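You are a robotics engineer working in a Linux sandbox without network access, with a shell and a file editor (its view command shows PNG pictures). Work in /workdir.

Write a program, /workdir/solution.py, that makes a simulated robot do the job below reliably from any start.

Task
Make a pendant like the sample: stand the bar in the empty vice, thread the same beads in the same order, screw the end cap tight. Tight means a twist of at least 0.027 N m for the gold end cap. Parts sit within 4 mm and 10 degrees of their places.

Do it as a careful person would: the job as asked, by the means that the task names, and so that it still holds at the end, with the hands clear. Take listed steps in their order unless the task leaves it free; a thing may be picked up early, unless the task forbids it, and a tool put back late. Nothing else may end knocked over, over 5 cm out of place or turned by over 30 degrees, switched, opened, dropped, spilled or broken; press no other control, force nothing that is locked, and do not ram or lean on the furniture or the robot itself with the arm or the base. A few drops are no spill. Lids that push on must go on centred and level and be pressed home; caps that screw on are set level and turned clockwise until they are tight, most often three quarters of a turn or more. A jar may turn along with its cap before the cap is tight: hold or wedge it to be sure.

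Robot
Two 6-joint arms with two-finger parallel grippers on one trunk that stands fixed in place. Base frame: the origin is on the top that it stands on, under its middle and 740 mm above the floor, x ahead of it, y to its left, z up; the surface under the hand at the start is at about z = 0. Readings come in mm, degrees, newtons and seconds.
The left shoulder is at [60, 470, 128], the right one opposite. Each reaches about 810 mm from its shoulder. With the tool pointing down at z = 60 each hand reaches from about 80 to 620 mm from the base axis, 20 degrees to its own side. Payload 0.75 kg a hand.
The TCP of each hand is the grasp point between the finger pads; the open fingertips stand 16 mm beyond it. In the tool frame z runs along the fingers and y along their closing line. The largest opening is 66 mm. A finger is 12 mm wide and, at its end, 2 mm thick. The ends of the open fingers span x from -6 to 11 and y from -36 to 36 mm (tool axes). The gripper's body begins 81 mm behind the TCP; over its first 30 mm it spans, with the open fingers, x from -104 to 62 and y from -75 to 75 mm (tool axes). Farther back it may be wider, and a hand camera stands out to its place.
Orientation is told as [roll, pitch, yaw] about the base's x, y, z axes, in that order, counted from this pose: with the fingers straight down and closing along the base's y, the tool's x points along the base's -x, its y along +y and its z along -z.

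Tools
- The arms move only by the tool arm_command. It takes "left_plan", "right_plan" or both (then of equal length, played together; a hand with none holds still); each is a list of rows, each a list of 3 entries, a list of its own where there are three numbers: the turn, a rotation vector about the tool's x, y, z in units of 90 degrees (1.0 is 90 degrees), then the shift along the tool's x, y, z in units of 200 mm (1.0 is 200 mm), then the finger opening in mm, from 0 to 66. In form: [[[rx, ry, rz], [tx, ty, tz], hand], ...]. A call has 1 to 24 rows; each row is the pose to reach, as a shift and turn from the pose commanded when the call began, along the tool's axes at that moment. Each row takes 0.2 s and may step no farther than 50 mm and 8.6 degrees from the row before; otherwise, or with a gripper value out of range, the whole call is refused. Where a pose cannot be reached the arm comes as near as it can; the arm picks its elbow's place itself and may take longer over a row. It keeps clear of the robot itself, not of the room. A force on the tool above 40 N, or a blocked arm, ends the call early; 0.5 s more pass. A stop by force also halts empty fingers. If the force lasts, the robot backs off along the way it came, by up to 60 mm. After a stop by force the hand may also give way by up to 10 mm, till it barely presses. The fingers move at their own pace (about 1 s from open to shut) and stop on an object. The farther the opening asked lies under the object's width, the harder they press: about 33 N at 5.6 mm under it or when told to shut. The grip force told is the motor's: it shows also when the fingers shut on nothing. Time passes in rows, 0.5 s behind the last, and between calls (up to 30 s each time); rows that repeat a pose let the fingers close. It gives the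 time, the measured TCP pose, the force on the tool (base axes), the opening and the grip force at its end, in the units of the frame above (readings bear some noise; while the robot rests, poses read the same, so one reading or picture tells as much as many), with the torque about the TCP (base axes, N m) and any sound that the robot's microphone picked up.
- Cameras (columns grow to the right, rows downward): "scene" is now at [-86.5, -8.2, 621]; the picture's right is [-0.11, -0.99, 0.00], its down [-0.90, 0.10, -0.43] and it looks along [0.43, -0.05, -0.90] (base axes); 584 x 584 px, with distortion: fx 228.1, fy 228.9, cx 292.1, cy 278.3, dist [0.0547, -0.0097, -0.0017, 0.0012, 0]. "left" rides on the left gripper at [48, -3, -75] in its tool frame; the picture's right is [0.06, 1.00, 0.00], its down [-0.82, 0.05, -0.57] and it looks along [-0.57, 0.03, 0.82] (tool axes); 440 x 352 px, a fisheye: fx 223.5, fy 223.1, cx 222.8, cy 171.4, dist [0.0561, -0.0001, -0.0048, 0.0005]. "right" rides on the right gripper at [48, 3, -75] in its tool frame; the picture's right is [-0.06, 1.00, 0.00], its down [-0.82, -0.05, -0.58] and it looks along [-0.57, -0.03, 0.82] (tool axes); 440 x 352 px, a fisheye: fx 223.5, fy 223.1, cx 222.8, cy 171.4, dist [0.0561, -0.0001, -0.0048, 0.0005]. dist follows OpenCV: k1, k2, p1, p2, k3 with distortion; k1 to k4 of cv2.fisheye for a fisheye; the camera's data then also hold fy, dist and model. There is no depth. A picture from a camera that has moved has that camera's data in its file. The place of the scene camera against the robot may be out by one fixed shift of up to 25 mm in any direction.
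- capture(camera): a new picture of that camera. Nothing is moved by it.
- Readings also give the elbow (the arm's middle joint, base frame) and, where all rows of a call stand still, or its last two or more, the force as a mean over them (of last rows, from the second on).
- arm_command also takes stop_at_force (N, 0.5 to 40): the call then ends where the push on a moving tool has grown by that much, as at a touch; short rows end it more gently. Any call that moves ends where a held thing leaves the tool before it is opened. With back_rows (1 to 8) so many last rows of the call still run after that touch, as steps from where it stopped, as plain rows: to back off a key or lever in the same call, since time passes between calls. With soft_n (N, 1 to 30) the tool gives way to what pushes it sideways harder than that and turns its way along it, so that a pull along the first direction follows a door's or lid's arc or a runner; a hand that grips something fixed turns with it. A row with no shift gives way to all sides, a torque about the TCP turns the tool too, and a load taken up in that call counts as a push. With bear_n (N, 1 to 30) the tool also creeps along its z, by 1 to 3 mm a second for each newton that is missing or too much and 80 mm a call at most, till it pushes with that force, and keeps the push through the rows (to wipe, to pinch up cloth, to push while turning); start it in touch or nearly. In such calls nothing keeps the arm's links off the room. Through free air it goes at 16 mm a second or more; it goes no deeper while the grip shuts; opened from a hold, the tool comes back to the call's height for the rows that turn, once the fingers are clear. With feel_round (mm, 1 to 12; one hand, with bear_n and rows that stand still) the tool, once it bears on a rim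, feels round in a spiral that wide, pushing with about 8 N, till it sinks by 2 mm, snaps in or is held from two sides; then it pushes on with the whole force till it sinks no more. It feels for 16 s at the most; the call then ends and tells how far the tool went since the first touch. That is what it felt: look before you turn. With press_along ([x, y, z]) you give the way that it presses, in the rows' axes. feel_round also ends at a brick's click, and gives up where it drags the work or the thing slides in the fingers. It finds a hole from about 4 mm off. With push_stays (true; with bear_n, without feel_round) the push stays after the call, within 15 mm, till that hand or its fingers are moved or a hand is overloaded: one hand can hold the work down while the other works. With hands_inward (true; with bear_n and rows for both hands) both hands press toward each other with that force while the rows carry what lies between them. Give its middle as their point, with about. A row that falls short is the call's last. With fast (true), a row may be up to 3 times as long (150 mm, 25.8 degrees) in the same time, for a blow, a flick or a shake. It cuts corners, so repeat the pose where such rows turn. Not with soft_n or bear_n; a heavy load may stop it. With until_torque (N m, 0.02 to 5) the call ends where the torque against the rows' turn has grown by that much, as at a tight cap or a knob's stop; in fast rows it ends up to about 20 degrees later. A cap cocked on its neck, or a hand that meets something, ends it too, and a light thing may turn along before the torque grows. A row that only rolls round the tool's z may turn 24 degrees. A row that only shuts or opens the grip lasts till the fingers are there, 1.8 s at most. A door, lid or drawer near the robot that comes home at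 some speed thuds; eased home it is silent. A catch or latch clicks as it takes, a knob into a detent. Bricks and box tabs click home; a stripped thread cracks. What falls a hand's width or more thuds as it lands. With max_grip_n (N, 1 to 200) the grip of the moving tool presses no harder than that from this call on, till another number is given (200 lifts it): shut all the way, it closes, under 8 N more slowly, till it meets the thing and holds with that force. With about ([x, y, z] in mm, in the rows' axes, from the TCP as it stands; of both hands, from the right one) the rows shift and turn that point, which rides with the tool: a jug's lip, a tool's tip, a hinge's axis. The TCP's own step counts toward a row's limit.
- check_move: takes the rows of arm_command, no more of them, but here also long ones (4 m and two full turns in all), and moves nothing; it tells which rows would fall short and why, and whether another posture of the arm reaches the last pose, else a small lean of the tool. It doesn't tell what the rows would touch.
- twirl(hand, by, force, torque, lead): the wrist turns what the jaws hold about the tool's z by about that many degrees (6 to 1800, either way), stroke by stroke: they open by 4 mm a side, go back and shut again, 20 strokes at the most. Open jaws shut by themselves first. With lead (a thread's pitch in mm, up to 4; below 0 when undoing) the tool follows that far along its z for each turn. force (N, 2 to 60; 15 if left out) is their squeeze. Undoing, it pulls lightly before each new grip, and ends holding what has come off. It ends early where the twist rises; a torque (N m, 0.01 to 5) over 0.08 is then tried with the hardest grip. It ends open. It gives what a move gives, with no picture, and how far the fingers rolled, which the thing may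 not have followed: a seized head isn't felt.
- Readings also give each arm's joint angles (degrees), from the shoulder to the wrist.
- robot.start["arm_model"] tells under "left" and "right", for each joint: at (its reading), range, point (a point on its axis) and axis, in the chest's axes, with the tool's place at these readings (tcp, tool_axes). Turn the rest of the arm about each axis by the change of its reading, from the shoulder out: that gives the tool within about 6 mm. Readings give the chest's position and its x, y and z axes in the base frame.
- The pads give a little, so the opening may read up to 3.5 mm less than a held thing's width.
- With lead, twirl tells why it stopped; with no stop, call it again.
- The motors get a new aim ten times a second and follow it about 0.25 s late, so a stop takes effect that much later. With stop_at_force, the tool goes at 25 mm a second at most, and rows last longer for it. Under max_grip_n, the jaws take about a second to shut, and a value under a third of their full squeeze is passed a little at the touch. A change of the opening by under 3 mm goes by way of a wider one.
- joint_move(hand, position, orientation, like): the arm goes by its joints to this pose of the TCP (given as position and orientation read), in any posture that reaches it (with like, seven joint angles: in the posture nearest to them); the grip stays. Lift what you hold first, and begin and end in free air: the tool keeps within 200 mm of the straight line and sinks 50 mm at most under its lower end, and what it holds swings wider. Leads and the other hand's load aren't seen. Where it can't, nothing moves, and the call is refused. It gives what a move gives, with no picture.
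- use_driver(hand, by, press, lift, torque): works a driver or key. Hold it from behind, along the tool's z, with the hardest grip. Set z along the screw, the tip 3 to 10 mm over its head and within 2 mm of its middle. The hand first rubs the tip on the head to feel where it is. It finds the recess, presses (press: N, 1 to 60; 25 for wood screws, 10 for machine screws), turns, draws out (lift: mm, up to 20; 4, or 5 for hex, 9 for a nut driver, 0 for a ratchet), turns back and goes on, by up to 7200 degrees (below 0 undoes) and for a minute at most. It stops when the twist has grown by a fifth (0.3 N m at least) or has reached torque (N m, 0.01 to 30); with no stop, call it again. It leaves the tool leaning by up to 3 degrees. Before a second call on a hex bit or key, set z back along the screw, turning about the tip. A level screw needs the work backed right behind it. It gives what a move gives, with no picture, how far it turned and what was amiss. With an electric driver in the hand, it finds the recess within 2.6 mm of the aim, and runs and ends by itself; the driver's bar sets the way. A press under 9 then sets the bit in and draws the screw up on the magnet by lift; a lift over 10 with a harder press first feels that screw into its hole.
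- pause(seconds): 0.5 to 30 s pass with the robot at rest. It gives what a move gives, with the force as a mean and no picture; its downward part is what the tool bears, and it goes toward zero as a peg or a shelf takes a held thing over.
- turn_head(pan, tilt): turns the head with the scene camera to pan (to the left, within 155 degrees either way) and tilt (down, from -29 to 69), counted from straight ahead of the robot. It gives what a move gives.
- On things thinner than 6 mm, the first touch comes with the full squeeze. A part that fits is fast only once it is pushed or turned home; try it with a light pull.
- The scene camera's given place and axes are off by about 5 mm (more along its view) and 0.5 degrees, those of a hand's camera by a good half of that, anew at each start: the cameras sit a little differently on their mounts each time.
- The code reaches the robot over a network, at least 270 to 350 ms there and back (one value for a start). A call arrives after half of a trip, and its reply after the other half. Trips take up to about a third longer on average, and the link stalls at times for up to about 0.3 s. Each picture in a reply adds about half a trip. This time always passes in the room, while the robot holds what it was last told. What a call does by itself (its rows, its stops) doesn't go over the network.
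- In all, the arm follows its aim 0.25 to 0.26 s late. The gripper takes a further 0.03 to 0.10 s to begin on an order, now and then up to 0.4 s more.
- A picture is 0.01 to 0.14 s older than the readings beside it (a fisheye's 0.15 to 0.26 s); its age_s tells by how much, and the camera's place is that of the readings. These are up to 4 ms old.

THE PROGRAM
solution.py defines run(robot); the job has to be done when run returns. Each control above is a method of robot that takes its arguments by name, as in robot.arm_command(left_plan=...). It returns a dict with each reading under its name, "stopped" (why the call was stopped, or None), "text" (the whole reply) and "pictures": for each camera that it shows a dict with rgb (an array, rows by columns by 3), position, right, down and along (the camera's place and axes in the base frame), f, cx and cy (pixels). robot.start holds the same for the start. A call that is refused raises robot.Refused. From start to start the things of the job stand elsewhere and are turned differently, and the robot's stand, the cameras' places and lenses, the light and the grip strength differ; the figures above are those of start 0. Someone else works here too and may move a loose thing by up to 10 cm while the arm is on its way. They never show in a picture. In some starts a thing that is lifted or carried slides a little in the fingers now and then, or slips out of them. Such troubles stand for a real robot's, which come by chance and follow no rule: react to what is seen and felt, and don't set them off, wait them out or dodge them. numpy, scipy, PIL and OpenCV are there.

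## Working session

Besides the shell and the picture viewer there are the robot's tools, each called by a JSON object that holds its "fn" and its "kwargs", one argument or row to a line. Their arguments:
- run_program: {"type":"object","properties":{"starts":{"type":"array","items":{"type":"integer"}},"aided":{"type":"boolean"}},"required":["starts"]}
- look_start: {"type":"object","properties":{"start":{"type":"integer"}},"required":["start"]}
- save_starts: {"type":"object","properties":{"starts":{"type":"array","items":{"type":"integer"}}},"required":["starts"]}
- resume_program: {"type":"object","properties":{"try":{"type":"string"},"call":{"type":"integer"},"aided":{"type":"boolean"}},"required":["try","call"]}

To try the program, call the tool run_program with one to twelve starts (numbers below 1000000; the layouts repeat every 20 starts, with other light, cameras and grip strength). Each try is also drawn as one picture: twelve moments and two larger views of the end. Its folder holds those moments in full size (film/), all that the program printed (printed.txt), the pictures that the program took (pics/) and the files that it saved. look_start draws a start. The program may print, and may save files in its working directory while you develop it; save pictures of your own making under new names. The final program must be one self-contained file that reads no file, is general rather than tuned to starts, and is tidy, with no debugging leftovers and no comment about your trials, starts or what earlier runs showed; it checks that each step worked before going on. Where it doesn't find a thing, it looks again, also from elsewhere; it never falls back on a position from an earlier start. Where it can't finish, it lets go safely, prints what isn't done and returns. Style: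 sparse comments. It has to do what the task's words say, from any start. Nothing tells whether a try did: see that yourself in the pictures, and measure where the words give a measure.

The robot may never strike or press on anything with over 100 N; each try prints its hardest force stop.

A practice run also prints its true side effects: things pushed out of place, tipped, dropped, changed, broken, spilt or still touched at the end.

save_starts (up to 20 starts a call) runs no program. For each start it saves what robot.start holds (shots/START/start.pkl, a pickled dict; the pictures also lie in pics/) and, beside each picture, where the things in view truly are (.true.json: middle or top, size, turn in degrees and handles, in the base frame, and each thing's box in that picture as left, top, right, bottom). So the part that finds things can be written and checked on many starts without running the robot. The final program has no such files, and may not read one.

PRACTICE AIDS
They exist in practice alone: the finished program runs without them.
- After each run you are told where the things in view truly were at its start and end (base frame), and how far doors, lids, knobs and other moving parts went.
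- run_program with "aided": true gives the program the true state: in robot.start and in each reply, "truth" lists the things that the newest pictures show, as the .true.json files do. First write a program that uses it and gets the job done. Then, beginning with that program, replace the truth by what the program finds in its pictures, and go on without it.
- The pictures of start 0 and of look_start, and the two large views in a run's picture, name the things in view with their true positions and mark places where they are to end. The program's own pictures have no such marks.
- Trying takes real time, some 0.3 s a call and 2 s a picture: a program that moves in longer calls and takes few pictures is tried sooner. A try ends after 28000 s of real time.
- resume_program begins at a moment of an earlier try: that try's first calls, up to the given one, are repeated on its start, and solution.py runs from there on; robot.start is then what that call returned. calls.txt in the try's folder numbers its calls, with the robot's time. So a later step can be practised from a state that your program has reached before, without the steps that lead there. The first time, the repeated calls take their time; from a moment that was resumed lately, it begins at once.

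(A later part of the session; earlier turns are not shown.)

View /workdir/tmp/m2.png

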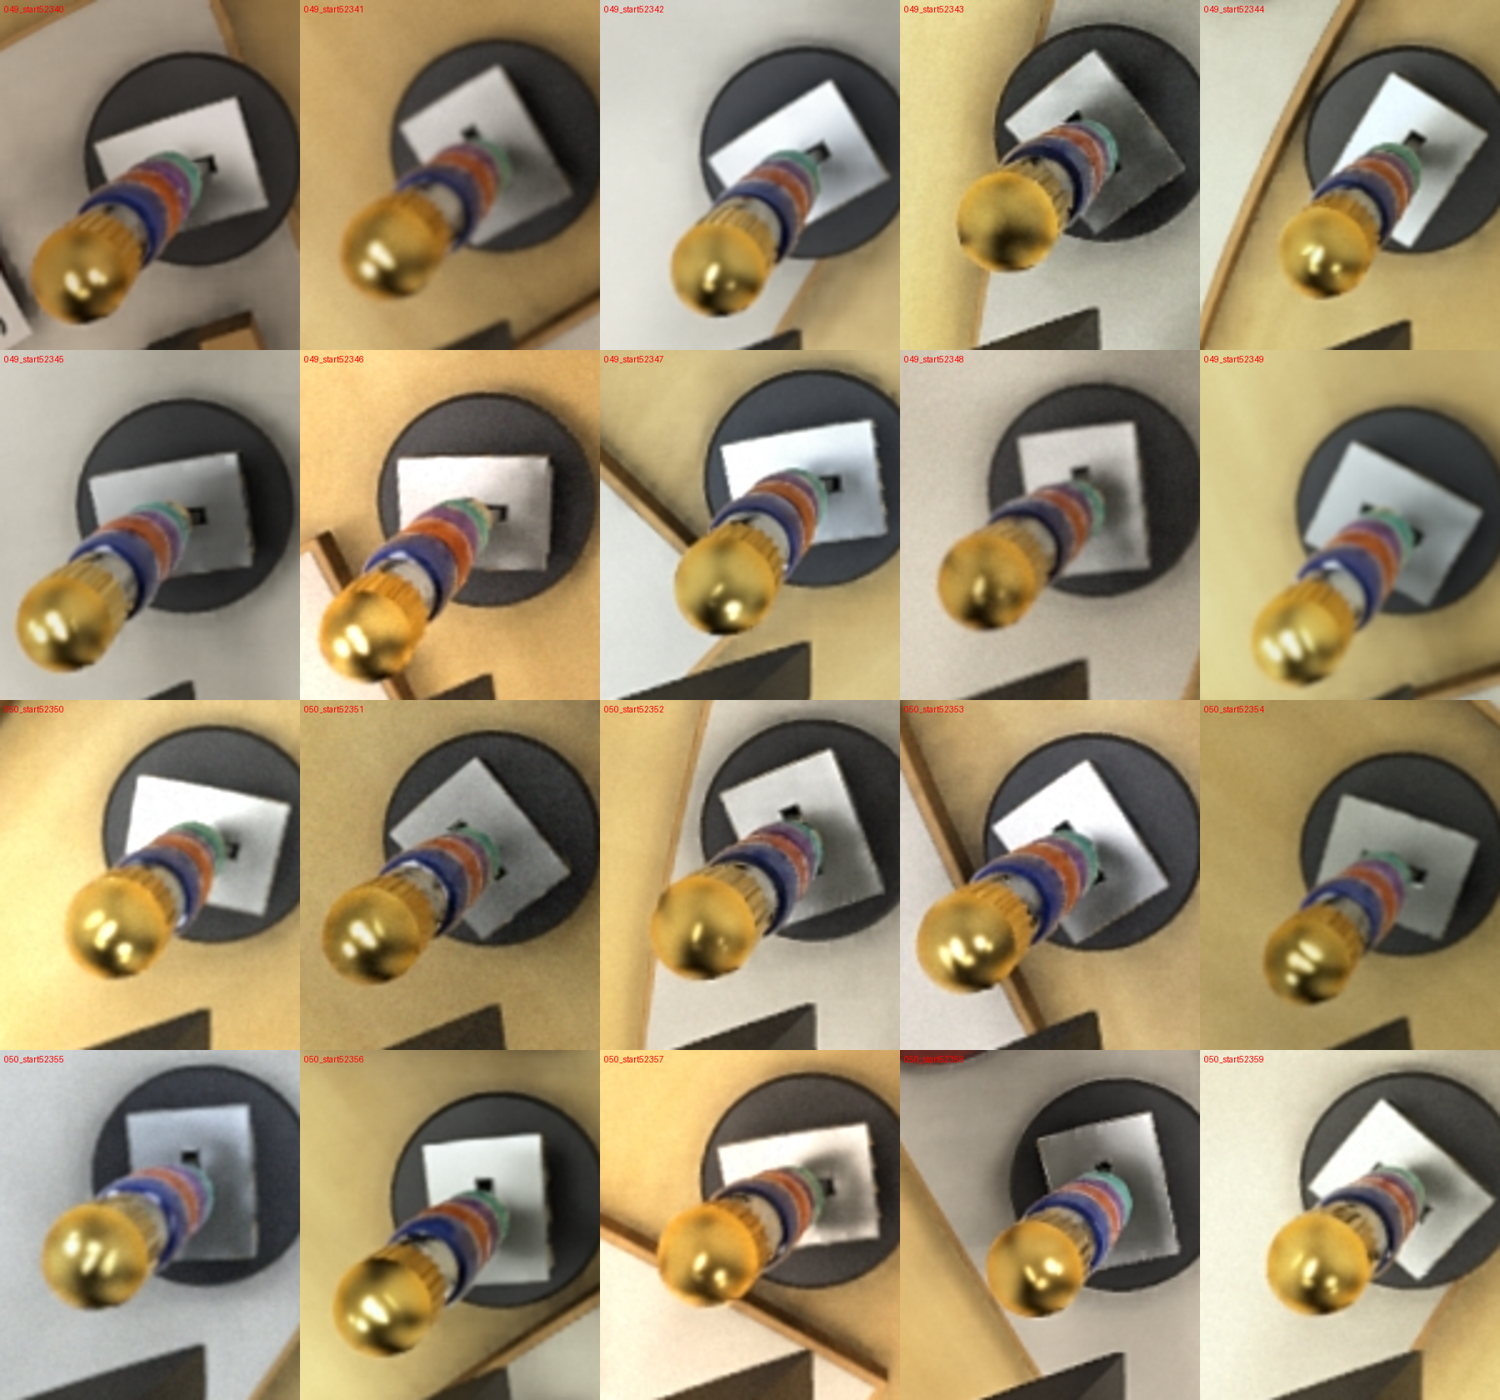

